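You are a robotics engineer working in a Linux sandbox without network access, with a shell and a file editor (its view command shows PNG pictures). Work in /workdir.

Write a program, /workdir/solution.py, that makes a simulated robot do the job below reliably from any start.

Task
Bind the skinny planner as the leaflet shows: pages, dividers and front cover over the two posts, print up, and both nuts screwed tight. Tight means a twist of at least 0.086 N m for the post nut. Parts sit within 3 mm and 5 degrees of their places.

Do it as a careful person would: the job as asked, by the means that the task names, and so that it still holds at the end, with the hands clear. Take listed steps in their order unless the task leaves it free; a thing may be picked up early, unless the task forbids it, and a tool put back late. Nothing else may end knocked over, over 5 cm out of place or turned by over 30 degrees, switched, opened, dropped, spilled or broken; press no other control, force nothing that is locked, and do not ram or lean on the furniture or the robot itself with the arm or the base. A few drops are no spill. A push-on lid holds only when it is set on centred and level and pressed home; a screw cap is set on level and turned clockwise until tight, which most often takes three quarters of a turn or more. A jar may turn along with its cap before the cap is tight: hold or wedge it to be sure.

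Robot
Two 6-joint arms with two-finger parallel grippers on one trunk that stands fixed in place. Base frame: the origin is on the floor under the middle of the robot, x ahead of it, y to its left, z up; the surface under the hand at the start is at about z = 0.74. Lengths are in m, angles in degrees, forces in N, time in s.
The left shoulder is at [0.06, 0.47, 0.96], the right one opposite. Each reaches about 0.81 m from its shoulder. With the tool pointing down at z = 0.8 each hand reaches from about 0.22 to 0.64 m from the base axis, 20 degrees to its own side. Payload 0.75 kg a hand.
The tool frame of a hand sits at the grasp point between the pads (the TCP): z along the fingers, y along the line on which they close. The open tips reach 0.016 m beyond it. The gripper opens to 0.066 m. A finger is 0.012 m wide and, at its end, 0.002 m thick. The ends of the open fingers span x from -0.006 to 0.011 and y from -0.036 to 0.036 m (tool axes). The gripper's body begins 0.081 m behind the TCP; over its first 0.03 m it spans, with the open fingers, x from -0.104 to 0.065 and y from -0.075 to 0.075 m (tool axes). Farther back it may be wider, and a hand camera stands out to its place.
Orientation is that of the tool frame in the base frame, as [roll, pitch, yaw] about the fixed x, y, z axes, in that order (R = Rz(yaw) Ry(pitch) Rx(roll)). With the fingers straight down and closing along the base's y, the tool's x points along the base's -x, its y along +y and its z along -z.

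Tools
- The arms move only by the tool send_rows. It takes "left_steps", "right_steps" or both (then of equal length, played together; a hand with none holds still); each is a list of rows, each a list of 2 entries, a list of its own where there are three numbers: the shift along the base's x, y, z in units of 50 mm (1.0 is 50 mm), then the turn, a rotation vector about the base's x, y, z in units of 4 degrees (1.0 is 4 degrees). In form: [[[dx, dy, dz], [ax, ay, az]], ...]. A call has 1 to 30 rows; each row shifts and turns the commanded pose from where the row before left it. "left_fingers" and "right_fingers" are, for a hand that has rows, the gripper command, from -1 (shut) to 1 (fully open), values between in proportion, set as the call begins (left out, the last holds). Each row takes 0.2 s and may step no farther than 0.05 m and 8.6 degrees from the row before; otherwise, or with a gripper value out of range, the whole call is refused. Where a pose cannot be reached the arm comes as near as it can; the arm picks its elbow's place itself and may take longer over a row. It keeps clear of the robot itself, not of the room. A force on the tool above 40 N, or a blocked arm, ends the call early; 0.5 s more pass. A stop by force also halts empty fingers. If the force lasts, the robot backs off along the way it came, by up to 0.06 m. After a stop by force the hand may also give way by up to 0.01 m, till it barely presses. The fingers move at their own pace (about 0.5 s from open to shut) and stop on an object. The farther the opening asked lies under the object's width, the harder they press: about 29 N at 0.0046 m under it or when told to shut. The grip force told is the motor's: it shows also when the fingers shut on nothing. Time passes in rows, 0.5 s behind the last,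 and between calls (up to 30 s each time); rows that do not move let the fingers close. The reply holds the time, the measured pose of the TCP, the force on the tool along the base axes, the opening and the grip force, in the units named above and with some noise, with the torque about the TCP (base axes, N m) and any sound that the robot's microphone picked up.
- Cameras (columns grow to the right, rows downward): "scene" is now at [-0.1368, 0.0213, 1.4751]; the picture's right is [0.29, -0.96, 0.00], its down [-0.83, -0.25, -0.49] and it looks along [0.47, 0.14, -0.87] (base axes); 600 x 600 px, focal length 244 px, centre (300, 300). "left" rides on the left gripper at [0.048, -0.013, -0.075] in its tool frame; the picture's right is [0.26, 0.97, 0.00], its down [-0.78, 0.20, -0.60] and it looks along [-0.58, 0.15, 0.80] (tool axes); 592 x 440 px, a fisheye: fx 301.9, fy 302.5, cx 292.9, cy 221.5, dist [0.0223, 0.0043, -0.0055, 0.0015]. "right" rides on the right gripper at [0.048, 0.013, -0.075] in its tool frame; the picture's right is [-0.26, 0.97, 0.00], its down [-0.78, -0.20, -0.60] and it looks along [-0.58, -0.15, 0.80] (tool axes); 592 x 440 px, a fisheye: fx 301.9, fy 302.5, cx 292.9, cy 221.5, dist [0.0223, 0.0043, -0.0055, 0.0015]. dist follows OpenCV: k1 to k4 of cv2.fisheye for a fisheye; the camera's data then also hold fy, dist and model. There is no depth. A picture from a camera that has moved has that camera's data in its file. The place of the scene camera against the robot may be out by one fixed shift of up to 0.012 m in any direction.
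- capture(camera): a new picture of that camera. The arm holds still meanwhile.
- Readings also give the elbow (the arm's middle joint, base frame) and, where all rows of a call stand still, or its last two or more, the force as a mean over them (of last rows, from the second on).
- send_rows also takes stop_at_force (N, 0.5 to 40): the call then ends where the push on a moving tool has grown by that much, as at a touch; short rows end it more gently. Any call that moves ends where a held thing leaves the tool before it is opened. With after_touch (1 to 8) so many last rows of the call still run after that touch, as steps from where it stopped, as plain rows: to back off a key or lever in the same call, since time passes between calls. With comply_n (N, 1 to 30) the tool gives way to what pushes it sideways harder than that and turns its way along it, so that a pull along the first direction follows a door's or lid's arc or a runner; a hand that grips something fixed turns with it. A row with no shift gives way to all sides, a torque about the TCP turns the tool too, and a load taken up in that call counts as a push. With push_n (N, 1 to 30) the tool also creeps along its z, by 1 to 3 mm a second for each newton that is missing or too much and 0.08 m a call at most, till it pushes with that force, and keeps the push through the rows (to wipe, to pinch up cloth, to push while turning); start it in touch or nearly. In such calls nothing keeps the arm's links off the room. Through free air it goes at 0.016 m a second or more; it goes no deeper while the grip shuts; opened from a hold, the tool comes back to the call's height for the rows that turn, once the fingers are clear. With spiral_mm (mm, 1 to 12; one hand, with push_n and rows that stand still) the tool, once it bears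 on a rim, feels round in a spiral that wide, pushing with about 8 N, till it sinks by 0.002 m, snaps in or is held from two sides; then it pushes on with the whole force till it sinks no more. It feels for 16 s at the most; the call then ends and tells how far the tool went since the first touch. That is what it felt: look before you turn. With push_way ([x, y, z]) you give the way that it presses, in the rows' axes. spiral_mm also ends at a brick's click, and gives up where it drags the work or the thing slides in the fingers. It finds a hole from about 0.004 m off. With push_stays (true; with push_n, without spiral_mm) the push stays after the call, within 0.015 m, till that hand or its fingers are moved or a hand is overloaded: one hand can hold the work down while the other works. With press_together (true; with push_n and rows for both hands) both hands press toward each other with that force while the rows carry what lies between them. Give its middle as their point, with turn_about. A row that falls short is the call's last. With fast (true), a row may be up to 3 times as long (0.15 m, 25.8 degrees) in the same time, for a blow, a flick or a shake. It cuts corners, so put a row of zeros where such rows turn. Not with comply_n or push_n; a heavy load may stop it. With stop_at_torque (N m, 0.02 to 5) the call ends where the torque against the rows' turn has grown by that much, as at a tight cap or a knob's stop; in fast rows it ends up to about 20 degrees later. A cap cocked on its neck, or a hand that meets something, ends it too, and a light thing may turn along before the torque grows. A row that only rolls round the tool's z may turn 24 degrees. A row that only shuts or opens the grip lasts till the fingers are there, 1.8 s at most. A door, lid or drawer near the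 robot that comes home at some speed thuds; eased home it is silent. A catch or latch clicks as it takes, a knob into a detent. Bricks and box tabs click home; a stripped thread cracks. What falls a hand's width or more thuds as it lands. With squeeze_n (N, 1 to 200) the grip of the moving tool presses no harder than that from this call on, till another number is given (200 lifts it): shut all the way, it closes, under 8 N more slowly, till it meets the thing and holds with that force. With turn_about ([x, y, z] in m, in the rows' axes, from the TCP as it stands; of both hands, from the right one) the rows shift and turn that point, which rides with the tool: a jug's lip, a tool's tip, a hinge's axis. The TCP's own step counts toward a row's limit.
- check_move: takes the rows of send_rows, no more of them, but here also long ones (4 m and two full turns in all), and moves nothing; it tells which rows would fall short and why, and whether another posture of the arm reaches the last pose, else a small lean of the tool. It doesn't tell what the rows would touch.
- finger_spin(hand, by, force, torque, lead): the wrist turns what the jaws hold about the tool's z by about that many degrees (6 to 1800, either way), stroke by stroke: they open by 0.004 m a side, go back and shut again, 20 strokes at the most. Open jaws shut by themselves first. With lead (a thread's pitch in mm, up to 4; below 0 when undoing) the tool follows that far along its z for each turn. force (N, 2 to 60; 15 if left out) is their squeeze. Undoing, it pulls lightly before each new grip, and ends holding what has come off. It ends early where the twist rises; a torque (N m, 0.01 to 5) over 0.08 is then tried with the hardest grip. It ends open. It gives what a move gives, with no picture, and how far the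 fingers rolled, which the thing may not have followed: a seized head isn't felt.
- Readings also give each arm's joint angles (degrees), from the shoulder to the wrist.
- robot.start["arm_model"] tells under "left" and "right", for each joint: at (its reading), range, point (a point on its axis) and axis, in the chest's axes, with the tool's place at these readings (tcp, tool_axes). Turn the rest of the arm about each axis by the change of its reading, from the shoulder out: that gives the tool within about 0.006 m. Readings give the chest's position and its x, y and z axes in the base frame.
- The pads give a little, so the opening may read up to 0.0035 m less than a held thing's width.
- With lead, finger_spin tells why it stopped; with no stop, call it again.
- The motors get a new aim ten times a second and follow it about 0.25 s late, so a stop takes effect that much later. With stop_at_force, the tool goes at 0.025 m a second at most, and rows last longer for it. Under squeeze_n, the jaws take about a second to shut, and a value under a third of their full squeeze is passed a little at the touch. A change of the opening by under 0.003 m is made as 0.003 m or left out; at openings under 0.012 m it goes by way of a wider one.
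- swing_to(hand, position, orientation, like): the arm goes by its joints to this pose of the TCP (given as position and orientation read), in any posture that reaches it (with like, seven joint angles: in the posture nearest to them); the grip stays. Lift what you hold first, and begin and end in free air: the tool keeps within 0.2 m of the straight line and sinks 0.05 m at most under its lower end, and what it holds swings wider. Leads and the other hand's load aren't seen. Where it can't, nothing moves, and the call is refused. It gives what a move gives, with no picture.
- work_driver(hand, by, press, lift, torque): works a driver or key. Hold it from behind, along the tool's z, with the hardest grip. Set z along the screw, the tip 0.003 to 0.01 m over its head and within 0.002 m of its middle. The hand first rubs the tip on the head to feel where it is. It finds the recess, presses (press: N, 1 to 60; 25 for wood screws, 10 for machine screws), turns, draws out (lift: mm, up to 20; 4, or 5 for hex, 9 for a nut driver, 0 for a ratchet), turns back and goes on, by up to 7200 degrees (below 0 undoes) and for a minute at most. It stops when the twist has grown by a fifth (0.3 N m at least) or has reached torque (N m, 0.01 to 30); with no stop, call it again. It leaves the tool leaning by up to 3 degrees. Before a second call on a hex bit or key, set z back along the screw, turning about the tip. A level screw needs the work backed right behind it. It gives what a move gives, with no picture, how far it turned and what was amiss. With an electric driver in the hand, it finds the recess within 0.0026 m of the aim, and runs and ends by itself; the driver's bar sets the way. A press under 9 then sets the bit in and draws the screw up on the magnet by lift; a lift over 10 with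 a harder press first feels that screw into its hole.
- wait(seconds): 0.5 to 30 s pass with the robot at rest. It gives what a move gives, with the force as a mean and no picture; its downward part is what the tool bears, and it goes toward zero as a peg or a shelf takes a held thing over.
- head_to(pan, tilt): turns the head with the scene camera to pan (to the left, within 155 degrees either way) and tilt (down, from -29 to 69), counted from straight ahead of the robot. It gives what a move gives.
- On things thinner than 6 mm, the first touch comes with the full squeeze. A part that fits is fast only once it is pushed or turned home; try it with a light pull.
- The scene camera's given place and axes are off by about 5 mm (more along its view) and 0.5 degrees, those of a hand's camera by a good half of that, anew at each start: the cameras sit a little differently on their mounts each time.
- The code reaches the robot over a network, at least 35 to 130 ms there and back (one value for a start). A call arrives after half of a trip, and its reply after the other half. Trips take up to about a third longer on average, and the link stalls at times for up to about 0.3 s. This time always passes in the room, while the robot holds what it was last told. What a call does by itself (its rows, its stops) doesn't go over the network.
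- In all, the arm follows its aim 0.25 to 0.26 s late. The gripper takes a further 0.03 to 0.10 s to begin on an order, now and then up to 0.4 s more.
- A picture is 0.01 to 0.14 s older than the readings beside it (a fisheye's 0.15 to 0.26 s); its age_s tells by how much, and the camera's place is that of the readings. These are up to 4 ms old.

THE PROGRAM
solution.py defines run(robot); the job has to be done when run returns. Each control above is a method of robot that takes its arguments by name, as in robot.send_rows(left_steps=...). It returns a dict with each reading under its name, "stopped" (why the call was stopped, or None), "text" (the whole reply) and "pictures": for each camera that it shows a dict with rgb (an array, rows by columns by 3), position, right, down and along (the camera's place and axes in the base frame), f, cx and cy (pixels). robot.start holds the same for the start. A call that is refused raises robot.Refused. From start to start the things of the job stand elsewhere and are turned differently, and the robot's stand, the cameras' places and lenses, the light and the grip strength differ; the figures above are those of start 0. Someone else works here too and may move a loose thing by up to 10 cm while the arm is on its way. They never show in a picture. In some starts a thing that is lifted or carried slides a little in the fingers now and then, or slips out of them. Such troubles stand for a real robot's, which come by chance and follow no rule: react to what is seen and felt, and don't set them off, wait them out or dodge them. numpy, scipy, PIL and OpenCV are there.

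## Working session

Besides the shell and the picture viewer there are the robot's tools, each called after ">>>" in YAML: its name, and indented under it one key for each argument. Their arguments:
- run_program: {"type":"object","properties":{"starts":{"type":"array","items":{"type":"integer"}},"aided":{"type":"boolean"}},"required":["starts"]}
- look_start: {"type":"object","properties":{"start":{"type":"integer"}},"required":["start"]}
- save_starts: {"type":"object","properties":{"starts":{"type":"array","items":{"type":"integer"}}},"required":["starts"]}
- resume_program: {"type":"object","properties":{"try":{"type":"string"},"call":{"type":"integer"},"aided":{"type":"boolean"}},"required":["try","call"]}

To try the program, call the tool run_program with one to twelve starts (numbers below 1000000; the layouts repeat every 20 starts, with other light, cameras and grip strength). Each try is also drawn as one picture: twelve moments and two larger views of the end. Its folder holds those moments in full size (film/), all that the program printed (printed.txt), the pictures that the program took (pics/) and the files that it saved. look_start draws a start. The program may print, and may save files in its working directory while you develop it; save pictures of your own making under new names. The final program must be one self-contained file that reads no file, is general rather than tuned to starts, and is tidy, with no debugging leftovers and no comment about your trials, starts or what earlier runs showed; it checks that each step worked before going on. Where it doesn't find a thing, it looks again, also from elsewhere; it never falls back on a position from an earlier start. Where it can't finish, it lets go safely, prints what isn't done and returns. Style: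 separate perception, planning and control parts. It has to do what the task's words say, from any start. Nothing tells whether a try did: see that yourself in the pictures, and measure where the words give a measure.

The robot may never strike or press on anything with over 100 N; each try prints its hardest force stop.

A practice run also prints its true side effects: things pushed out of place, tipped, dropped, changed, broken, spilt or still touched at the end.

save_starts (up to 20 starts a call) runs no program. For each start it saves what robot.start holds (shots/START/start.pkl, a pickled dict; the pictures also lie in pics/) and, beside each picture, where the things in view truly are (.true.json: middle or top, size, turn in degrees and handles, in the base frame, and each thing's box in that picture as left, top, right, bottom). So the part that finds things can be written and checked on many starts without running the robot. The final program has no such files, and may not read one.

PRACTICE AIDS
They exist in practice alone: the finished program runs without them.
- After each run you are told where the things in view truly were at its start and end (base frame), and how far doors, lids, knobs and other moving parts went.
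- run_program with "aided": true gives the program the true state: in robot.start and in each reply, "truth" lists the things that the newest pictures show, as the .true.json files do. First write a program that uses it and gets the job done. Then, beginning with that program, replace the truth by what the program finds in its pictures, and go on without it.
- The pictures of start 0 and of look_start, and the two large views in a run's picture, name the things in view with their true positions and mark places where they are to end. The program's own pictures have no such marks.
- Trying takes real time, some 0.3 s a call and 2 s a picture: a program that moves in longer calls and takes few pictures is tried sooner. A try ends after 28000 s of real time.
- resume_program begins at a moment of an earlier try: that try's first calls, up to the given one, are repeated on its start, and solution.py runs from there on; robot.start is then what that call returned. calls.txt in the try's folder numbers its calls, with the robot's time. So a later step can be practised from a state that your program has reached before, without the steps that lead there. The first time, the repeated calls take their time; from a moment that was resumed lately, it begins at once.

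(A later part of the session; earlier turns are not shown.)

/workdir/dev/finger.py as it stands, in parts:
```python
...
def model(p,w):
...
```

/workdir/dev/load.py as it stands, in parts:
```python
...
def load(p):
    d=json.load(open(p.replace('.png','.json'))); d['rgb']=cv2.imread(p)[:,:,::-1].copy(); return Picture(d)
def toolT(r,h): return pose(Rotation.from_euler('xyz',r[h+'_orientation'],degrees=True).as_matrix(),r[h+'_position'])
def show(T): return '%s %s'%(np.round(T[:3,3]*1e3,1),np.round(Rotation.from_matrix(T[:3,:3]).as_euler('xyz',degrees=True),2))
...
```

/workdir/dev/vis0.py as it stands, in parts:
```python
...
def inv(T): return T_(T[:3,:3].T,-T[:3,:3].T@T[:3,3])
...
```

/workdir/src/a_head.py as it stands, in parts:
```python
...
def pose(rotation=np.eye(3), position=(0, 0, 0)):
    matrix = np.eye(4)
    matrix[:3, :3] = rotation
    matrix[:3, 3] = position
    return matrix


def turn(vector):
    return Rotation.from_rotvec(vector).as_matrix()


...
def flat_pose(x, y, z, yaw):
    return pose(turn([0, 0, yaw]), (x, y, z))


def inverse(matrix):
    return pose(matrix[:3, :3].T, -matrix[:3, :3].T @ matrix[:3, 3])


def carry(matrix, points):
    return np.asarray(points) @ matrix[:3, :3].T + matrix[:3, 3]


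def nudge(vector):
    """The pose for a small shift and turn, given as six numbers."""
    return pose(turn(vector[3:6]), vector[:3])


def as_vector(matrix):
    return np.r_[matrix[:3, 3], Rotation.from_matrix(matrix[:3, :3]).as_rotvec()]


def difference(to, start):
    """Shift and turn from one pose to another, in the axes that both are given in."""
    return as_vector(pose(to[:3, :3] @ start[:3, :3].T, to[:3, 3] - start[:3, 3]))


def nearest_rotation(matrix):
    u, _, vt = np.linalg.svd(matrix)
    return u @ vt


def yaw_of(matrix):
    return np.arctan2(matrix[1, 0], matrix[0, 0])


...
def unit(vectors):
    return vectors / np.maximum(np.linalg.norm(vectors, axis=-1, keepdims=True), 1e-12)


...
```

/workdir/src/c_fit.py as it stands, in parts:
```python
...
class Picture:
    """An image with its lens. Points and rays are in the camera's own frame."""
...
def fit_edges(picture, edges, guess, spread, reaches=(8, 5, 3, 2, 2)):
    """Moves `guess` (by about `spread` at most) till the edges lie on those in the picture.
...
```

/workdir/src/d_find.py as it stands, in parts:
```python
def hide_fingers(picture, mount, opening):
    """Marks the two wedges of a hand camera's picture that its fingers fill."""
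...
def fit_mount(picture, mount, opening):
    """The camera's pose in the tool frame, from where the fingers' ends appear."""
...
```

View /workdir/m.png

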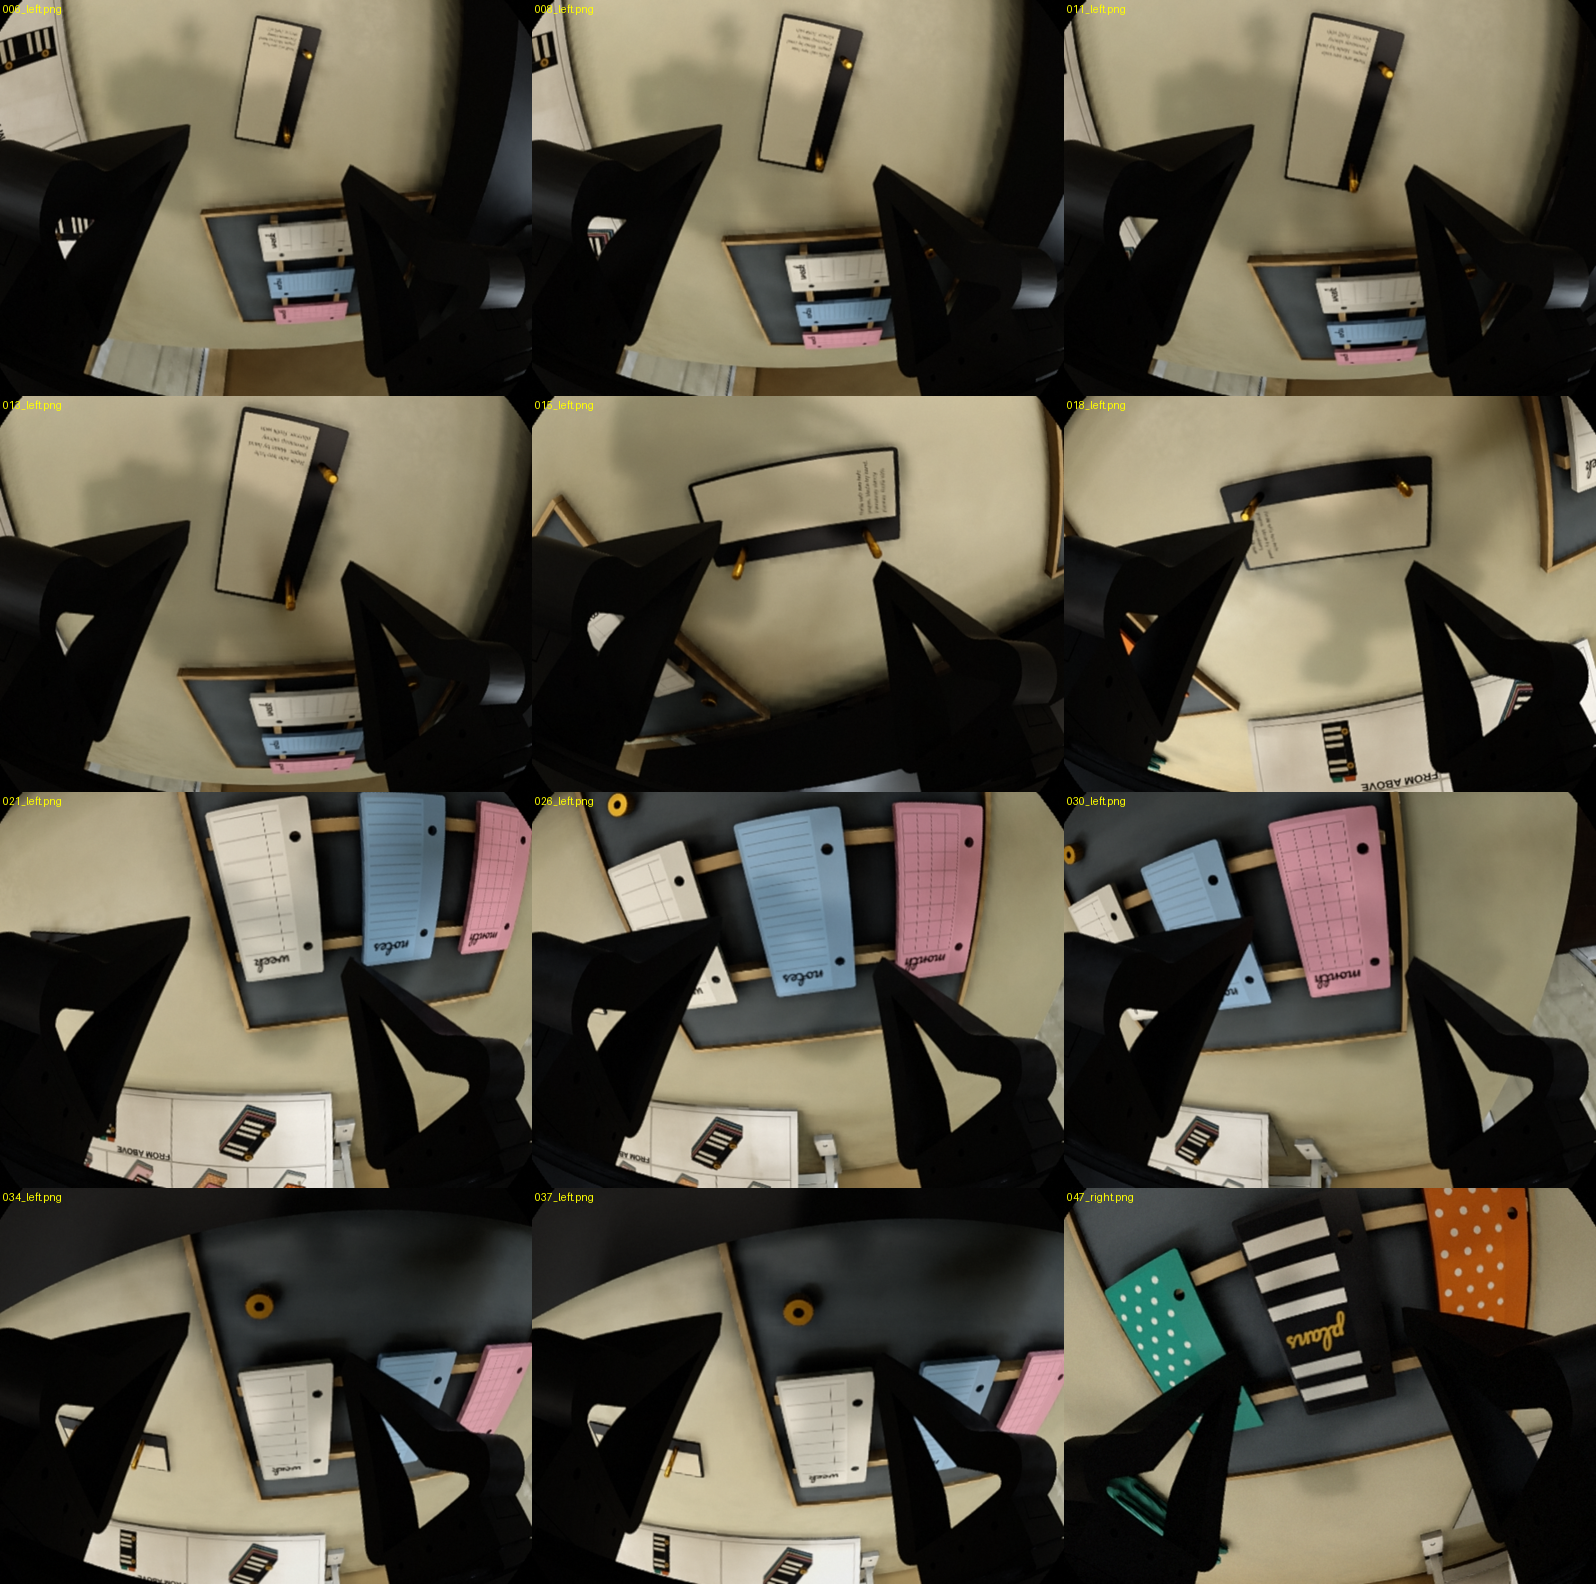

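```bash
cd /workdir && cat > /tmp/a.py <<'E'
exec(open('/workdir/dev/load.py').read())
L=pickle.load(open('runs/006_start9/log.pkl','rb'))
tag,c,r,last=L[7]
print({k:v for k,v in last.items() if k not in('pictures','truth')})
print({k:v for k,v in r.items() if k not in('pictures','truth')})
print({k:v for k,v in r['pictures']['left'].items() if k!='rgb'})
d=pickle.load(open('shots/9/start.pkl','rb'))
print(d.keys()); print(d['arm_model'])
print({k:v for k,v in d['pictures']['scene'].items() if k!='rgb'})
E
python /tmp/a.py; cat dev/an2.py dev/an3.py
```

```text
{'stopped': None, 'text': "time: 18.8\nleft_position: [0.3905, 0.4519, 0.772]\nleft_orientation: [-179.3, 0.6, 179.9]\nleft_wrist_force: [0.4, -2.5, 4.2]\nleft_wrist_torque: [0.04, 0.11, 0.07]\nleft_grip_width: 0.066\nleft_gripper_force: 0.1\nleft_joint angles: [2.7, 20.5, 0.0, 125.4, 1.2, 33.5, 1.5]\nleft_elbow: [0.221, 0.4622, 1.22]\nright_position: [0.2724, -0.0949, 1.0733]\nright_orientation: [-179.0, -0.8, -179.7]\nright_wrist_force: [0.4, 0.4, 0.3]\nright_wrist_torque: [-0.01, -0.03, 0.01]\nright_grip_width: 0.066\nright_gripper_force: 0.0\nright_joint angles: [60.4, 15.6, 0.0, 66.7, 0.3, 99.0, 60.1]\nright_elbow: [0.128, -0.3498, 1.233]\nleft joints allow a turn about the tool's z of: [170.0, -170.0]\nchest position: [0.0001, -0.0, 0.9601]\nchest axes: [[1.0, 0.0, 0.0], [0.0, 1.0, 0.0], [0.0, 0.0, 1.0]]\nhead pan, tilt: [22.6, 60.8]", 'time': 18.8, 'left_position': [0.3905, 0.4519, 0.772], 'left_orientation': [-179.3, 0.6, 179.9], 'left_wrist_force': [0.4, -2.5, 4.2], 'left_wrist_torque': [0.04, 0.11, 0.07], 'left_grip_width': 0.066, 'left_gripper_force': 0.1, 'left_joint angles': [2.7, 20.5, 0.0, 125.4, 1.2, 33.5, 1.5], 'left_elbow': [0.221, 0.4622, 1.22], 'right_position': [0.2724, -0.0949, 1.0733], 'right_orientation':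 [-179.0, -0.8, -179.7], 'right_wrist_force': [0.4, 0.4, 0.3], 'right_wrist_torque': [-0.01, -0.03, 0.01], 'right_grip_width': 0.066, 'right_gripper_force': 0.0, 'right_joint angles': [60.4, 15.6, 0.0, 66.7, 0.3, 99.0, 60.1], 'right_elbow': [0.128, -0.3498, 1.233], "left joints allow a turn about the tool's z of": [170.0, -170.0], 'chest position': [0.0001, -0.0, 0.9601], 'chest axes': [[1.0, 0.0, 0.0], [0.0, 1.0, 0.0], [0.0, 0.0, 1.0]], 'head pan, tilt': [22.6, 60.8]}
{'stopped': None, 'text': 'taken', 'taken': ''}
{'position': array([0.34, 0.44, 0.85]), 'right': array([-0.25,  0.97, -0.01]), 'down': array([0.77, 0.21, 0.6 ]), 'along': array([ 0.58,  0.14, -0.8 ]), 'f': 301.9, 'cx': 292.9, 'cy': 221.5, 'fy': 302.5, 'dist': array([ 0.02,  0.  , -0.01,  0.  ]), 'model': 'fisheye', 'age_s': 0.217}
dict_keys(['stopped', 'text', 'time', 'left_position', 'left_orientation', 'left_wrist_force', 'left_wrist_torque', 'left_grip_width', 'left_gripper_force', 'left_joint angles', 'left_elbow', 'right_position', 'right_orientation', 'right_wrist_force', 'right_wrist_torque', 'right_grip_width', 'right_gripper_force', 'right_joint angles', 'right_elbow', 'chest position', 'chest axes', 'head pan, tilt', 'pictures', 'arm_model'])
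{'left': {'at': [32.3, 12.34, 0.0, 80.98, 0.13, 87.99, 32.14], 'range': [[-175.0, 175.0], [-104.0, 70.0], [0.0, 0.0], [2.0, 178.0], [-175.0, 175.0], [-105.0, 126.0], [-175.0, 175.0]], 'point': [[0.06, 0.47, -0.048], [0.06, 0.47, 0.0], [0.06, 0.47, 0.0], [0.1634, 0.4047, 0.2803], [0.3321, 0.298, 0.2688], [0.4165, 0.2446, 0.263], [0.4144, 0.2457, 0.1583]], 'axis': [[0.0, 0.0, -1.0], [0.5344, 0.8453, 0.0], [0.0, 0.0, 0.0], [0.5344, 0.8453, 0.0], [-0.8438, 0.5335, 0.0579], [0.5342, 0.8453, -0.0022], [0.0204, -0.0103, 0.9997]], 'slides': [False, False, False, False, False, False, False], 'tcp': [0.4125, 0.2467, 0.0633], 'tool_axes': [[-0.9998, 0.0018, 0.0196], [0.002, 0.9999, 0.0102], [-0.0196, 0.0103, -0.9998]]}, 'right': {'at': [60.42, 15.64, 0.0, 66.68, 0.1, 98.98, 60.07], 'range': [[-175.0, 175.0], [-104.0, 70.0], [0.0, 0.0], [2.0, 178.0], [-175.0, 175.0], [-105.0, 126.0], [-175.0, 175.0]], 'point': [[0.06, -0.47, -0.0481], [0.06, -0.47, 0.0], [0.06, -0.47, 0.0], [0.1282, -0.3498, 0.2728], [0.2261, -0.1774, 0.2996], [0.275, -0.0912, 0.3129], [0.2737, -0.0932, 0.2082]], 'axis': [[0.0, 0.0, 1.0], [-0.8697, 0.4936, 0.0], [0.0, 0.0, 0.0], [-0.8697, 0.4936, 0.0], [0.4892, 0.8619, 0.1336], [-0.8698, 0.4934, 0.0017], [-0.0127, -0.0189, -0.9997]], 'slides': [False, False, False, False, False, False, False], 'tcp': [0.2725, -0.095, 0.1132], 'tool_axes': [[-0.9999, -0.0055, 0.012], [-0.0057, 0.9998, -0.0188], [-0.0119, -0.0189, -0.9998]]}}
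{'position': array([-0.14,  0.03,  1.48]), 'right': array([ 0.38, -0.92,  0.  ]), 'down': array([-0.81, -0.34, -0.49]), 'along': array([ 0.45,  0.19, -0.87]), 'f': 259.3, 'cx': 300.0, 'cy': 300.0, 'age_s': 0.027}
import sys,pickle; sys.path.insert(0,'/workdir/dev')
from vis1 import *
exec(open('dev/kin0.py').read())
np.set_printoptions(precision=2,suppress=True,linewidth=200)
st,rec=pickle.load(open('runs/004_start4/rec.pkl','rb'))
ch=Chain(st['arm_model']['left'],np.array(st['chest position']))
M=np.vstack([rect_edges(-55.8,56,-26.25,12.3,1,step=1),rect_edges(-58.5,58.5,-28,28,-1,2.8,trim=4,step=1)])
Tw=T_(rz(-4.55),(.4488,.1597,.738))
X=np.mean([inv(toolT(l,'left'))@Pic(r['pictures']['left']).T for q,l,r in rec],0); U,_,V=np.linalg.svd(X[:3,:3]); X[:3,:3]=U@V
D=[]
for i,(q,l,r) in enumerate(rec):
    p=Pic(r['pictures']['left']); Tt=p.T@inv(X); qm=ch.ik(Tt,q)
    T,e,ok,b=fit(p,inv(p.T)@Tw,M,(8,5,3,2,2,2))
    if ok>.95: D.append((q,qm,T,i))
dq=np.array([d[1]-d[0] for d in D]); dq-=dq.mean(0)
def res(x,flex):
    out=[]
    W=Tw@twist(x[6:12]*[MM,MM,MM,.01,.01,.01])
    for (q,qm,T,i),e in zip(D,dq):
        C=ch.fk(qm+np.radians(x[:6])+flex*x[18:24]*e)@X@twist(x[12:18]*[MM,MM,MM,.01,.01,.01])
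        E=inv(W)@C@T
        out.append(np.r_[(app(E,[0,0,.035])-[0,0,.035])*1e3,Rot.from_matrix(E[:3,:3]).as_rotvec(degrees=True)])
    return np.array(out)
for flex in (0,1):
    r=least_squares(lambda x:np.r_[(res(x,flex)/[.2,.2,.2,.2,.2,.05]).ravel(),x[:6]/3,x[12:15]/2,x[15:18]/.5,x[18:]],np.zeros(24))
    print(r.x); print(res(r.x,flex).std(0))
    if not flex: print(np.c_[[d[3] for d in D],res(r.x,flex)][:34])
import sys,pickle; sys.path.insert(0,'/workdir/dev')
from vis1 import *
exec(open('dev/kin0.py').read())
np.set_printoptions(precision=2,suppress=True,linewidth=200)
st,rec=pickle.load(open(sys.argv[1]+'/rec.pkl','rb'))
ch=Chain(st['arm_model']['left'],np.array(st['chest position']))
for name in dict.fromkeys(r[0] for r in rec):
    R=[r for r in rec if r[0]==name]
    for k in (2,3):
        e=np.array([(r[k][:3,3]-ch.fk(r[1])[:3,3])*1e3 for r in R]); d=np.degrees([ch.ik(r[k],r[1])-r[1] for r in R])
        print(name,k,'mean',e.mean(0),'sd',e.std(0,ddof=1),'joint mean',d.mean(0),'sd',d.std(0,ddof=1))
```

```bash
cd /workdir && cat > src/f_model.py <<'E'
# ======================================================================================
# Planning: the arm's geometry
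# ======================================================================================

class Chain:
    """An arm's six joints as the robot reads them, in the base frame."""

    def __init__(self, model, chest):
        real = [k for k, (low, high) in enumerate(model["range"]) if high > low]
        self.rest = np.radians(model["at"])[real]
        self.limits = np.radians(model["range"])[real]
        self.axes = unit(np.array(model["axis"])[real]) @ chest[:3, :3].T
        self.points = carry(chest, np.array(model["point"])[real])
        self.tool = chest @ pose(nearest_rotation(np.array(model["tool_axes"]).T), model["tcp"])

    def forward(self, angles):
        """The tool's pose, and how it shifts and turns with each joint."""
        link, axes, points = np.eye(4), [], []
        for axis, point, rotation in zip(self.axes, self.points, turn(self.axes * (angles - self.rest)[:, None])):
            axes.append(link[:3, :3] @ axis)
            points.append(carry(link, point))
            link = link @ pose(rotation, point - rotation @ point)
        tool = link @ self.tool
        return tool, np.hstack([np.cross(axes, tool[:3, 3] - points), axes]).T


def solve_angles(forward, goal, near):
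    """Joint angles close to `near` that bring the tool to the goal, and whether they do."""
    angles = np.array(near, float)
    for _ in range(30):
        tool, slope = forward(angles)
        miss = difference(goal, tool)
        if np.abs(miss).max() < 1e-6:
            break
        step = np.linalg.solve(slope.T @ slope + 1e-6 * np.eye(6), slope.T @ miss)
        angles += step * min(1, 0.3 / np.abs(step).max())
    return angles, np.abs(miss).max() < 1e-4


@dataclass
class Landmark:
    """A level thing that stood still while it was seen, once or more, as (angles, fit)."""
    place: np.ndarray
    height: float
    height_spread: float
    sightings: list = field(default_factory=list)


class ArmModel:
    """Where a hand and its camera truly are, learnt from the landmarks that the camera sees.

    The unknowns are each joint's offset, how far it sags under its lever, and the camera's mount.
    """
    SPREAD = np.r_[np.array([0.3, 1.5, 1.5, 3, 3, 5]) * DEG, [1.5 * DEG] * 6, [0.3 * MM] * 3, [0.25 * DEG] * 3]
    SIGHTING_SPREAD = np.array([0.2 * MM, 0.2 * MM, 0.3 * MM, 0.3 * DEG, 0.2 * DEG, 0.1 * DEG])

    def __init__(self, chain, mount):
        self.chain = chain
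        self.mount = mount
        self.errors = np.zeros(len(self.SPREAD))
        self.landmarks = []

    def levers(self, angles):
        return self.chain.forward(angles)[1][2]

    def forward(self, angles):
        return self.chain.forward(angles + self.errors[:6] + self.errors[6:12] * self.levers(angles))

    def tool(self, angles):
        return self.forward(angles)[0]

    def camera_in_tool(self):
        return self.mount @ nudge(self.errors[12:])

    def camera(self, angles):
        return self.tool(angles) @ self.camera_in_tool()

    def solve(self, goal, near):
        return solve_angles(self.forward, goal, near)

    def learn(self, landmark, angles, fit):
        """Adds a sighting, then adjusts the arm's errors and the landmarks' places together."""
        if not landmark.sightings:
            self.landmarks.append(landmark)
        landmark.sightings.append((angles, fit))
        for _ in range(3):
            self.adjust()

    def adjust(self):
        count = len(self.errors)
        size = count + 4 * len(self.landmarks)
        normal, pull = np.zeros((size, size)), np.zeros(size)
        normal[:count, :count] = np.diag(self.SPREAD ** -2.0)
        pull[:count] = -self.errors / self.SPREAD ** 2
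        for first, landmark in zip(range(count, size, 4), self.landmarks):
            normal[first + 2, first + 2] += landmark.height_spread ** -2
            pull[first + 2] += (landmark.height - landmark.place[2, 3]) / landmark.height_spread ** 2
            unknowns = np.r_[:count, first:first + 4]
            for angles, fit in landmark.sightings:
                miss, slope = self.sighting_miss(landmark.place, angles, fit)
                weight = np.linalg.inv(np.linalg.inv(fit.information + np.eye(6))
                                       + np.diag(self.SIGHTING_SPREAD ** 2))
                weight /= 1 + (miss @ weight @ miss) / 30 * (len(self.landmarks) > 1)
                normal[np.ix_(unknowns, unknowns)] += slope.T @ weight @ slope
                pull[unknowns] -= slope.T @ weight @ miss
        step = np.linalg.solve(normal, pull)
        self.errors += step[:count]
        for change, landmark in zip(step[count:].reshape(-1, 4), self.landmarks):
            landmark.place = flat_pose(*(np.r_[landmark.place[:3, 3], yaw_of(landmark.place)] + change))

    def sighting_miss(self, place, angles, fit):
        """How far a landmark lies from where it was seen, and how that changes with each unknown."""
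        tool, joints = self.forward(angles)
        camera = tool @ self.camera_in_tool()
        back = place[:3, :3].T

        def felt_at_landmark(motions, centre):
            shifts = motions[:3] + np.cross(motions[3:].T, place[:3, 3] - centre).T
            return np.vstack([back @ shifts, back @ motions[3:]])

        joints = felt_at_landmark(joints, tool[:3, 3])
        mount = felt_at_landmark(np.kron(np.eye(2), camera[:3, :3]), camera[:3, 3])
        own = felt_at_landmark(np.eye(6)[:, [0, 1, 2, 5]], place[:3, 3])
        slope = np.hstack([-joints, -joints * self.levers(angles), -mount, own])
        return as_vector(inverse(camera @ fit.pose) @ place), slope
E
cat > /tmp/a.py <<'E'
exec(open('/workdir/dev/load.py').read())
import time
st,rec=pickle.load(open('runs/004_start4/rec.pkl','rb'))
ch=Chain(st['arm_model']['left'],pose(position=st['chest position']))
p0=Picture(st['pictures']['left']); X=inverse(toolT(st,'left'))@p0.pose
mount,sup=fit_mount(Picture(rec[0][2]['pictures']['left']),X,.066); print(show(X),show(mount),sup)
m=ArmModel(ch,mount)
lm=Landmark(flat_pose(.4488,.1597,.743,-4.55*DEG),.743,.5*MM)
Tw=flat_pose(.4488,.1597,.738,-4.55*DEG)
obs=[]
for i,(q,l,r) in enumerate(rec):
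    p=Picture(r['pictures']['left']); a,ok=solve_angles(ch.forward,p.pose@inverse(X),q)
    hide_fingers(p,mount,.066)
    f=fit_edges(p,BACK_COVER.edges,inverse(p.pose)@Tw,[10*MM]*3+[4*DEG]*3,(12,8,5,3,2,2))
    obs.append((a,f))
print(len(obs),[round(f.support,2) for a,f in obs])
good=[o for o in obs if o[1].support>.7]
for i,(a,f) in enumerate(good[::-1][::5]):
    t=time.time()
    pre=as_vector(inverse(m.camera(a)@f.pose)@lm.place)*np.r_[[1e3]*3,[1/DEG]*3]
    m.learn(lm,a,f)
    print(pre,m.errors[:6]/DEG,m.errors[6:12]/DEG,show(lm.place),'%.2f'%(time.time()-t))
R=np.array([as_vector(inverse(m.camera(a)@f.pose)@lm.place)*np.r_[[1e3]*3,[1/DEG]*3] for a,f in good]); print(R.std(0),R.mean(0))
print(np.sqrt(np.diag(np.linalg.inv(good[0][1].information)))*np.r_[[1e3]*3,[1/DEG]*3])
E
python /tmp/a.py; grep -n "back cover" runs/004_start4/*.txt | head
```

```text
[ 48.3 -12.8 -74.5] [-36.62  -0.08  75.16] [ 48.8  -9.8 -77.7] [-36.62  -0.08  75.16] 1.0
67 [np.float64(0.99), np.float64(0.99), np.float64(1.0), np.float64(1.0), np.float64(1.0), np.float64(1.0), np.float64(0.99), np.float64(0.99), np.float64(0.99), np.float64(0.99), np.float64(0.99), np.float64(0.99), np.float64(0.99), np.float64(1.0), np.float64(1.0), np.float64(1.0), np.float64(1.0), np.float64(0.99), np.float64(0.99), np.float64(0.99), np.float64(0.99), np.float64(1.0), np.float64(1.0), np.float64(1.0), np.float64(1.0), np.float64(1.0), np.float64(1.0), np.float64(0.99), np.float64(0.99), np.float64(0.99), np.float64(0.99), np.float64(0.99), np.float64(0.99), np.float64(0.99), np.float64(1.0), np.float64(1.0), np.float64(0.99), np.float64(0.99), np.float64(0.99), np.float64(0.99), np.float64(1.0), np.float64(0.99), np.float64(0.99), np.float64(1.0), np.float64(0.99), np.float64(0.99), np.float64(1.0), np.float64(1.0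), np.float64(1.0), np.float64(0.99), np.float64(0.99), np.float64(0.99), np.float64(0.99), np.float64(0.99), np.float64(0.99), np.float64(0.99), np.float64(0.99), np.float64(0.99), np.float64(1.0), np.float64(0.99), np.float64(0.99), np.float64(1.0), np.float64(0.99), np.float64(0.99), np.float64(1.0), np.float64(0.99), np.float64(0.99)]
[-0.06 -2.75  1.54 -0.04  0.21  0.01] [-0.   -0.13 -0.03  0.16  0.34  0.01] [ 0.    0.06  0.01  0.   -0.   -0.  ] [448.  162.4 743. ] [ 0.    0.   -4.47] 0.00
[-0.    0.1  -0.26  0.05  0.11  0.03] [ 0.   -0.13 -0.06  0.24  0.38 -1.02] [ 0.    0.01 -0.03 -0.01 -0.02  0.  ] [447.7 162.1 743. ] [ 0.    0.   -5.49] 0.00
[-0.22 -0.72  0.2  -0.15  0.06  0.01] [-0.   -0.16 -0.16  0.23  0.39 -4.3 ] [ 0.   -0.13 -0.06 -0.15  0.03  0.  ] [448.  161.9 743. ] [ 0.    0.   -8.78] 0.01
[-0.1   0.03  0.07 -0.15  0.04 -0.01] [-0.   -0.13 -0.19  0.25  0.43 -4.42] [ 0.   -0.15  0.12 -0.13  0.16  0.  ] [448.1 161.6 743. ] [ 0.    0.   -8.89] 0.01
[ 0.22  0.94 -0.02 -0.14 -0.02 -0.04] [ 0.    0.07 -0.51  0.36  0.6  -6.4 ] [ 0.   -0.18  0.29 -0.46  0.18  0.  ] [448.8 160.2 743. ] [  0.     0.   -10.82] 0.01
[ 0.03  0.19  0.22  0.12 -0.   -0.01] [ 0.    0.06 -0.68  0.3   0.69 -6.14] [ 0.   -0.38  0.28 -0.41  0.25  0.  ] [449.3 160.1 743. ] [  0.     0.   -10.59] 0.01
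[ 0.14  0.07  0.26 -0.04 -0.03  0.01] [-0.   -0.17 -0.46  0.31  0.56 -6.13] [ 0.   -0.5  -0.03 -0.5   0.29  0.  ] [448.5 160.6 743. ] [  0.     0.   -10.57] 0.01
[-0.17  0.01  0.03 -0.07  0.11 -0.02] [ 0.   -0.17 -0.49  0.32  0.59 -6.18] [ 0.   -0.57  0.09 -0.54  0.36  0.  ] [448.6 160.5 743. ] [  0.     0.   -10.62] 0.01
[ 0.14 -0.06  0.18 -0.41 -0.1   0.  ] [ 0.   -0.15 -0.46  0.38  0.54 -6.12] [ 0.   -0.44 -0.07 -0.48  0.28  0.  ] [448.4 160.3 743. ] [  0.     0.   -10.52] 0.01
[ 0.44 -0.32 -0.02 -0.12 -0.13  0.02] [ 0.   -0.19 -0.37  0.4   0.46 -5.96] [ 0.   -0.39 -0.2  -0.42  0.05  0.  ] [448.1 160.5 743. ] [  0.     0.   -10.36] 0.01
[-0.    0.13 -0.01  0.15  0.03 -0.  ] [-0.   -0.22 -0.3   0.39  0.44 -5.95] [ 0.   -0.36 -0.25 -0.44  0.04  0.  ] [447.9 160.8 743. ] [  0.     0.   -10.35] 0.02
[-0.96  0.57  0.07  0.29  0.08  0.02] [-0.   -0.15 -0.5   0.48  0.47 -5.36] [ 0.   -0.21 -1.02 -0.18 -0.37 -0.  ] [447.9 160.8 743. ] [ 0.    0.   -9.71] 0.02
[ 0.35 -0.2  -0.16  0.24 -0.13 -0.01] [ 0.   -0.17 -0.43  0.44  0.45 -5.49] [ 0.   -0.21 -0.84 -0.24 -0.19 -0.  ] [447.9 161.  743. ] [ 0.    0.   -9.86] 0.02
[-0.13 -0.23 -0.1   0.18 -0.01  0.02] [ 0.   -0.17 -0.42  0.43  0.45 -5.48] [ 0.   -0.21 -0.86 -0.21 -0.19 -0.  ] [447.8 161.  743. ] [ 0.    0.   -9.86] 0.02
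[0.39 0.31 0.19 0.21 0.1  0.04] [-0.06  0.   -0.03  0.03 -0.   -0.  ]
[0.06 0.04 0.15 0.52 0.18 0.05]
```

```bash
cd /workdir && cat >> /tmp/a.py <<'E'
m=ArmModel(ch,mount); lm=Landmark(flat_pose(.4488,.1597,.743,-4.55*DEG),.743,.5*MM)
for a,f in good: m.learn(lm,a,f)
print(m.errors[:6]/DEG,m.errors[6:12]/DEG,m.errors[12:15]*1e3,m.errors[15:]/DEG,show(lm.place))
for i,(a,f) in enumerate(good):
    print(i,np.round(a/DEG,1),as_vector(inverse(m.camera(a)@f.pose)@lm.place)*np.r_[[1e3]*3,[1/DEG]*3],np.round((rec[i][0]-a)/DEG,1))
E
python /tmp/a.py | tail -68
```

```text
[-0.   -0.14  0.13  0.15  0.11 -5.9 ] [ 0.    0.54 -1.29 -2.48 -1.19  0.  ] [-0.18  0.24 -0.07] [ 0.04 -0.19  0.01] [446.7 162.4 742.9] [  0.     0.   -10.51]
0 [38.2 36.3 81.9  0.7 62.  28.2] [-0.03 -0.24  0.02  0.33  0.02  0.02] [ 0.2  1.  -1.8 -0.7  0.7  0.2]
1 [38.2 36.3 81.8  0.7 62.1 28.2] [-0.06 -0.23 -0.05  0.17  0.    0.02] [ 0.5  0.7 -1.6 -0.5  0.4  0.5]
2 [38.5 36.3 81.8  0.8 61.9 28.3] [ 0.13 -0.16  0.16  0.11  0.01 -0.  ] [ 0.4  0.5 -1.3 -0.2  0.3  0.6]
3 [38.7 36.4 81.8  1.1 61.3 28.4] [ 0.05 -0.03  0.04  0.25 -0.05  0.  ] [ 0.4  0.2 -1.  -0.3  0.6  0.7]
4 [39.  36.4 81.8  1.5 61.4 28.6] [ 0.55  0.65  0.02  0.31 -0.11 -0.1 ] [ 0.4 -0.  -0.8 -0.5  0.3  0.8]
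5 [39.3 36.3 81.9  1.5 61.2 28.8] [ 0.11 -0.11 -0.01  0.1  -0.06 -0.  ] [ 0.4 -0.3 -0.6 -0.3  0.3  0.8]
6 [39.5 36.3 82.4  1.9 60.5 29.2] [ 0.15 -0.19 -0.12  0.21 -0.09 -0.  ] [ 0.5 -0.5 -0.9 -0.4  0.7  0.7]
7 [39.7 36.2 82.5  2.2 60.6 29.4] [ 0.1  -0.19 -0.38  0.24 -0.1   0.01] [ 0.5 -0.6 -0.7 -0.5  0.4  0.7]
8 [40.  36.  82.6  2.5 60.5 29.5] [ 0.02 -0.1  -0.44  0.28 -0.11  0.01] [ 0.5 -0.7 -0.6 -0.5  0.2  0.9]
9 [40.  35.9 82.8  2.3 60.4 29.5] [-0.11 -0.11  0.07  0.14 -0.08  0.03] [ 0.2 -0.4 -1.  -0.5  0.6  0.7]
10 [40.  35.9 82.8  2.3 60.4 29.4] [-0.08 -0.16  0.07  0.12 -0.06  0.03] [-0.  -0.1 -1.3 -0.7  0.8  0.4]
11 [39.7 35.9 82.6  2.  60.9 29.4] [-0.85  0.44  0.12  0.21  0.09  0.02] [-0.   0.1 -1.4 -0.7  0.5  0.2]
12 [39.6 35.9 82.6  1.4 61.  29.3] [-0.11 -0.05 -0.    0.17 -0.09  0.02] [-0.1  0.4 -1.6 -0.4  0.8  0.1]
13 [39.2 35.9 82.6  1.3 61.3 29.1] [ 0.05 -0.17  0.09  0.2  -0.07  0.01] [-0.1  0.7 -1.9 -0.6  0.7  0. ]
14 [39.  35.9 82.4  1.2 61.5 28.8] [ 0.01 -0.22 -0.09  0.19 -0.05  0.02] [-0.1  0.9 -1.9 -0.7  0.7  0. ]
15 [38.6 36.  82.3  1.1 61.5 28.2] [-0.1  -0.11  0.09  0.09  0.    0.01] [ 0.   1.1 -2.1 -0.8  1.   0.5]
16 [38.7 36.4 81.8  0.6 62.1 28.2] [ 0.16  0.05  0.04  0.06  0.02 -0.01] [-0.2  1.  -1.8 -0.6  0.6  0.2]
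17 [38.3 36.7 81.3  0.3 62.6 28.2] [ 0.25 -0.29  0.06  0.24  0.01 -0.03] [-0.1  0.9 -1.6 -0.5  0.4 -0. ]
18 [38.  36.9 81.2  0.2 62.6 27.9] [-0.09  0.07  0.1   0.16  0.01  0.01] [-0.1  1.  -1.6 -0.7  0.7 -0.1]
19 [37.9 37.1 81.  -0.2 62.8 27.6] [ 0.07 -0.12  0.05  0.12  0.09 -0.02] [-0.2  1.  -1.7 -0.5  0.6  0.1]
20 [37.5 37.1 80.9 -0.2 62.8 27.2] [0.24 0.02 0.   0.13 0.12 0.  ] [-0.   1.2 -1.9 -0.8  0.9  0.2]
21 [37.3 37.6 80.4 -0.6 63.7 27. ] [ 0.53 -0.22  0.   -0.19 -0.12  0.01] [-0.1  1.  -1.7 -0.6  0.3  0.1]
22 [36.8 37.8 80.4 -0.6 63.7 26.7] [ 0.26  0.05 -0.09 -0.37 -0.   -0.03] [ 0.1  1.1 -1.9 -0.9  0.5  0.2]
23 [36.7 38.3 79.7 -1.  64.2 26.2] [-0.23  0.18 -0.11 -0.31 -0.03 -0.01] [-0.   0.8 -1.4 -0.7  0.2  0.5]
24 [36.4 38.4 79.6 -1.  64.2 26.2] [-0.37 -0.18 -0.24 -0.39 -0.1  -0.07] [ 0.1  1.  -1.6 -0.9  0.5  0.2]
25 [36.4 38.4 79.6 -1.  64.2 26.2] [-0.07  0.19 -0.26 -0.35 -0.07 -0.03] [ 0.3  0.7 -1.3 -0.7  0.3  0.5]
26 [36.5 38.4 79.7 -0.9 63.7 26.2] [ 0.18  0.14  0.12 -0.43 -0.09  0.  ] [ 0.5  0.5 -1.2 -0.6  0.6  0.7]
27 [36.7 38.3 80.  -0.8 63.1 26.3] [ 0.17 -0.13 -0.15 -0.31 -0.06 -0.01] [ 0.4  0.3 -1.2 -0.4  0.8  0.8]
28 [37.1 38.4 80.  -0.8 63.2 26.7] [-0.02  0.14  0.23 -0.28  0.   -0.03] [ 0.3 -0.1 -1.  -0.2  0.5  0.7]
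29 [37.2 38.3 80.4 -0.4 62.8 27. ] [ 0.48  0.1  -0.07 -0.14 -0.01 -0.02] [ 0.5 -0.2 -1.1 -0.4  0.7  0.7]
30 [37.4 38.3 80.5  0.1 62.6 27. ] [ 0.    0.06 -0.03 -0.3   0.13 -0.02] [ 0.6 -0.5 -1.  -0.6  0.6  0.9]
31 [37.7 38.2 80.6  0.1 62.7 27.2] [-0.1   0.08 -0.04 -0.08  0.11 -0.02] [ 0.4 -0.7 -0.8 -0.3  0.3  1. ]
32 [38.1 38.  80.6  0.5 62.5 27.9] [-0.02  0.09 -0.12  0.12  0.06 -0.02] [ 0.4 -0.7 -0.6 -0.5  0.2  0.5]
33 [38.3 38.  81.9  0.6 61.2 28.4] [0.04 0.06 0.05 0.05 0.03 0.01] [ 0.3  0.2 -1.5 -0.3  1.   0.8]
34 [38.3 38.  83.  -0.2 63.7 28.5] [ 0.55 -0.38  0.52 -0.1  -0.12 -0.02] [-0.1  0.9 -1.1 -0.4  0.8  0.1]
35 [38.3 38.  80.3 -1.6 59.2 29.3] [-0.03  0.1  -0.37 -0.22  0.08 -0.  ] [ 0.4  1.  -2.  -0.8  0.7  1.1]
36 [39.1 38.  83.3  2.1 61.4 29.5] [ 0.1  -0.04  0.1  -0.05  0.   -0.  ] [ 0.5  0.8 -1.4 -0.3  1.1  0.6]
37 [36.6 38.  80.5  3.  62.1 27.4] [-0.68  0.16 -0.13  0.02  0.18  0.  ] [ 0.3 -0.1 -1.9 -0.3  0.7  0.5]
38 [37.  38.  80.8  1.1 59.4 28.1] [ 0.12  0.12  0.04 -0.3   0.05  0.02] [ 0.5  0.4 -1.  -0.7  0.4  1. ]
39 [38.4 38.  83.   1.5 61.1 27.6] [-0.08  0.14 -0.05  0.05  0.05  0.02] [ 0.5 -0.2 -1.2 -0.4  0.8  0.4]
40 [38.8 35.9 82.5  1.6 60.6 26. ] [-0.29  0.08 -0.02  0.12  0.09  0.02] [ 0.4 -0.3 -1.9 -0.6  0.4  0.2]
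41 [37.8 35.8 82.3  0.4 64.6 25.7] [ 0.06  0.11  0.23  0.06  0.01 -0.02] [-0.1  1.  -2.  -0.7  1.1  0.3]
42 [37.3 35.8 82.3 -0.7 61.9 26.1] [-2.01  0.28 -0.09 -0.03  0.51  0.07] [-0.   0.2 -1.6 -0.7  0.6  0.7]
43 [37.2 35.8 82.3 -1.5 60.3 26.9] [ 0.2   0.07 -0.05 -0.24 -0.05 -0.01] [-0.2 -0.  -1.6 -0.7  0.5  0.7]
44 [39.5 35.8 82.5 -1.6 64.6 27.4] [ 0.22  0.02  0.05  0.21 -0.05 -0.04] [ 0.2 -0.1 -1.1 -0.8  0.9  0.8]
45 [40.1 36.6 82.5 -2.2 60.6 25.8] [-0.62  0.7  -0.    0.23  0.04  0.11] [ 0.2  1.1 -1.5 -0.6  0.8  0.3]
46 [37.6 36.4 81.1 -0.  59.6 28.7] [ 0.48  0.26 -0.03 -0.16  0.02 -0.02] [ 0.  -0.6 -1.9 -0.5  0.5  0.8]
47 [38.4 36.4 81.1 -1.8 62.5 30.4] [ 0.15 -0.31 -0.02  0.21  0.04  0.01] [ 0.3  0.  -1.  -0.6  0.7  0.5]
48 [37.9 36.8 80.7  1.6 60.6 26.7] [ 0.23 -0.05 -0.01  0.04 -0.05  0.01] [-0.2  1.2 -2.2 -0.3  0.8 -0.2]
49 [38.4 35.9 82.3 -2.3 63.  26.6] [ 0.39 -0.22  0.19  0.08  0.04  0.01] [ 0.4 -0.5 -1.  -0.7  0.8  0.4]
50 [38.9 38.3 80.6  1.  62.8 27.6] [ 0.03 -0.02 -0.1   0.05  0.01 -0.03] [ 0.5  0.8 -1.6 -0.5  0.4  1.2]
51 [37.3 38.4 80.6  2.4 63.3 27. ] [-0.03  0.03 -0.08  0.01  0.11 -0.01] [ 0.1  0.8 -0.9 -0.3  0.6  0.2]
52 [39.5 37.2 82.6  1.2 64.2 28.7] [-0.39  0.07 -0.17  0.16  0.    0.02] [ 0.2 -0.3 -1.  -0.7  0.8  0.8]
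53 [39.4 37.2 82.8  1.3 62.1 28.8] [-0.3  -0.31 -0.13  0.15 -0.02 -0.04] [-0.1  0.2 -1.  -0.4  0.2  0.2]
54 [36.4 36.9 82.6 -0.5 62.6 28. ] [ 0.18  0.11 -0.1  -0.22  0.05  0.01] [ 0.1 -0.4 -2.  -0.7  0.8 -0.1]
55 [36.5 36.9 81.8  1.  62.8 28.3] [-0.28  0.73 -0.21 -0.12  0.1   0.01] [ 0.5 -0.4 -1.5 -0.4  0.3  1. ]
56 [38.9 36.9 82.2 -0.3 62.1 30.2] [0.07 0.02 0.06 0.03 0.04 0.02] [ 0.1  0.2 -0.6 -0.5  0.2  0.6]
57 [39.4 37.1 80.2  2.8 63.4 30.9] [ 0.06  0.86  0.02  0.39 -0.08 -0.2 ] [ 0.2  1.  -1.8 -0.2  0.6  0.5]
58 [37.  37.9 80.2  1.3 60.2 30.4] [ 0.47 -0.04  0.96 -0.24  0.06  0.04] [ 0.   0.9 -1.5 -0.6  0.3  0.1]
59 [39.2 37.8 80.8 -1.8 63.2 27.6] [-0.18 -1.25 -0.28 -0.34  0.11  0.15] [ 0.5 -0.2 -1.2 -0.8  0.7  0.5]
60 [39.2 37.9 82.8  2.4 59.2 27.5] [-0.09  0.25  0.12  0.2  -0.03  0.  ] [ 0.1  0.9 -0.9 -0.3  0.6  0.1]
61 [39.2 36.6 81.7 -1.9 60.6 25.2] [ 0.23 -0.35 -0.23 -0.   -0.03  0.03] [ 0.1 -0.5 -1.6 -0.7  0.3  0.3]
62 [39.2 36.5 80.9  3.2 63.5 24.9] [ 0.03 -0.08 -0.02  0.24 -0.12 -0.  ] [ 0.4 -0.3 -1.6 -0.6  0.4  0.7]
63 [38.  36.4 81.   0.8 62.  27.1] [ 0.21 -0.13  0.01  0.23 -0.03 -0.01] [ 0.4  0.9 -1.  -0.8  0.7  1.3]
64 [38.  36.4 81.   0.8 62.  27.1] [ 0.18 -0.11 -0.04  0.13 -0.01 -0.01] [ 0.4  0.9 -1.  -0.8  0.7  1.3]
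65 [38.  36.6 81.   0.8 62.2 27.2] [ 0.12 -0.09  0.03  0.21  0.04 -0.01] [ 0.4  0.8 -1.  -0.8  0.5  1.1]
66 [38.  36.6 81.   0.8 62.2 27.2] [ 0.18 -0.13  0.    0.16  0.05 -0.  ] [ 0.4  0.7 -1.  -0.8  0.5  1.1]
```

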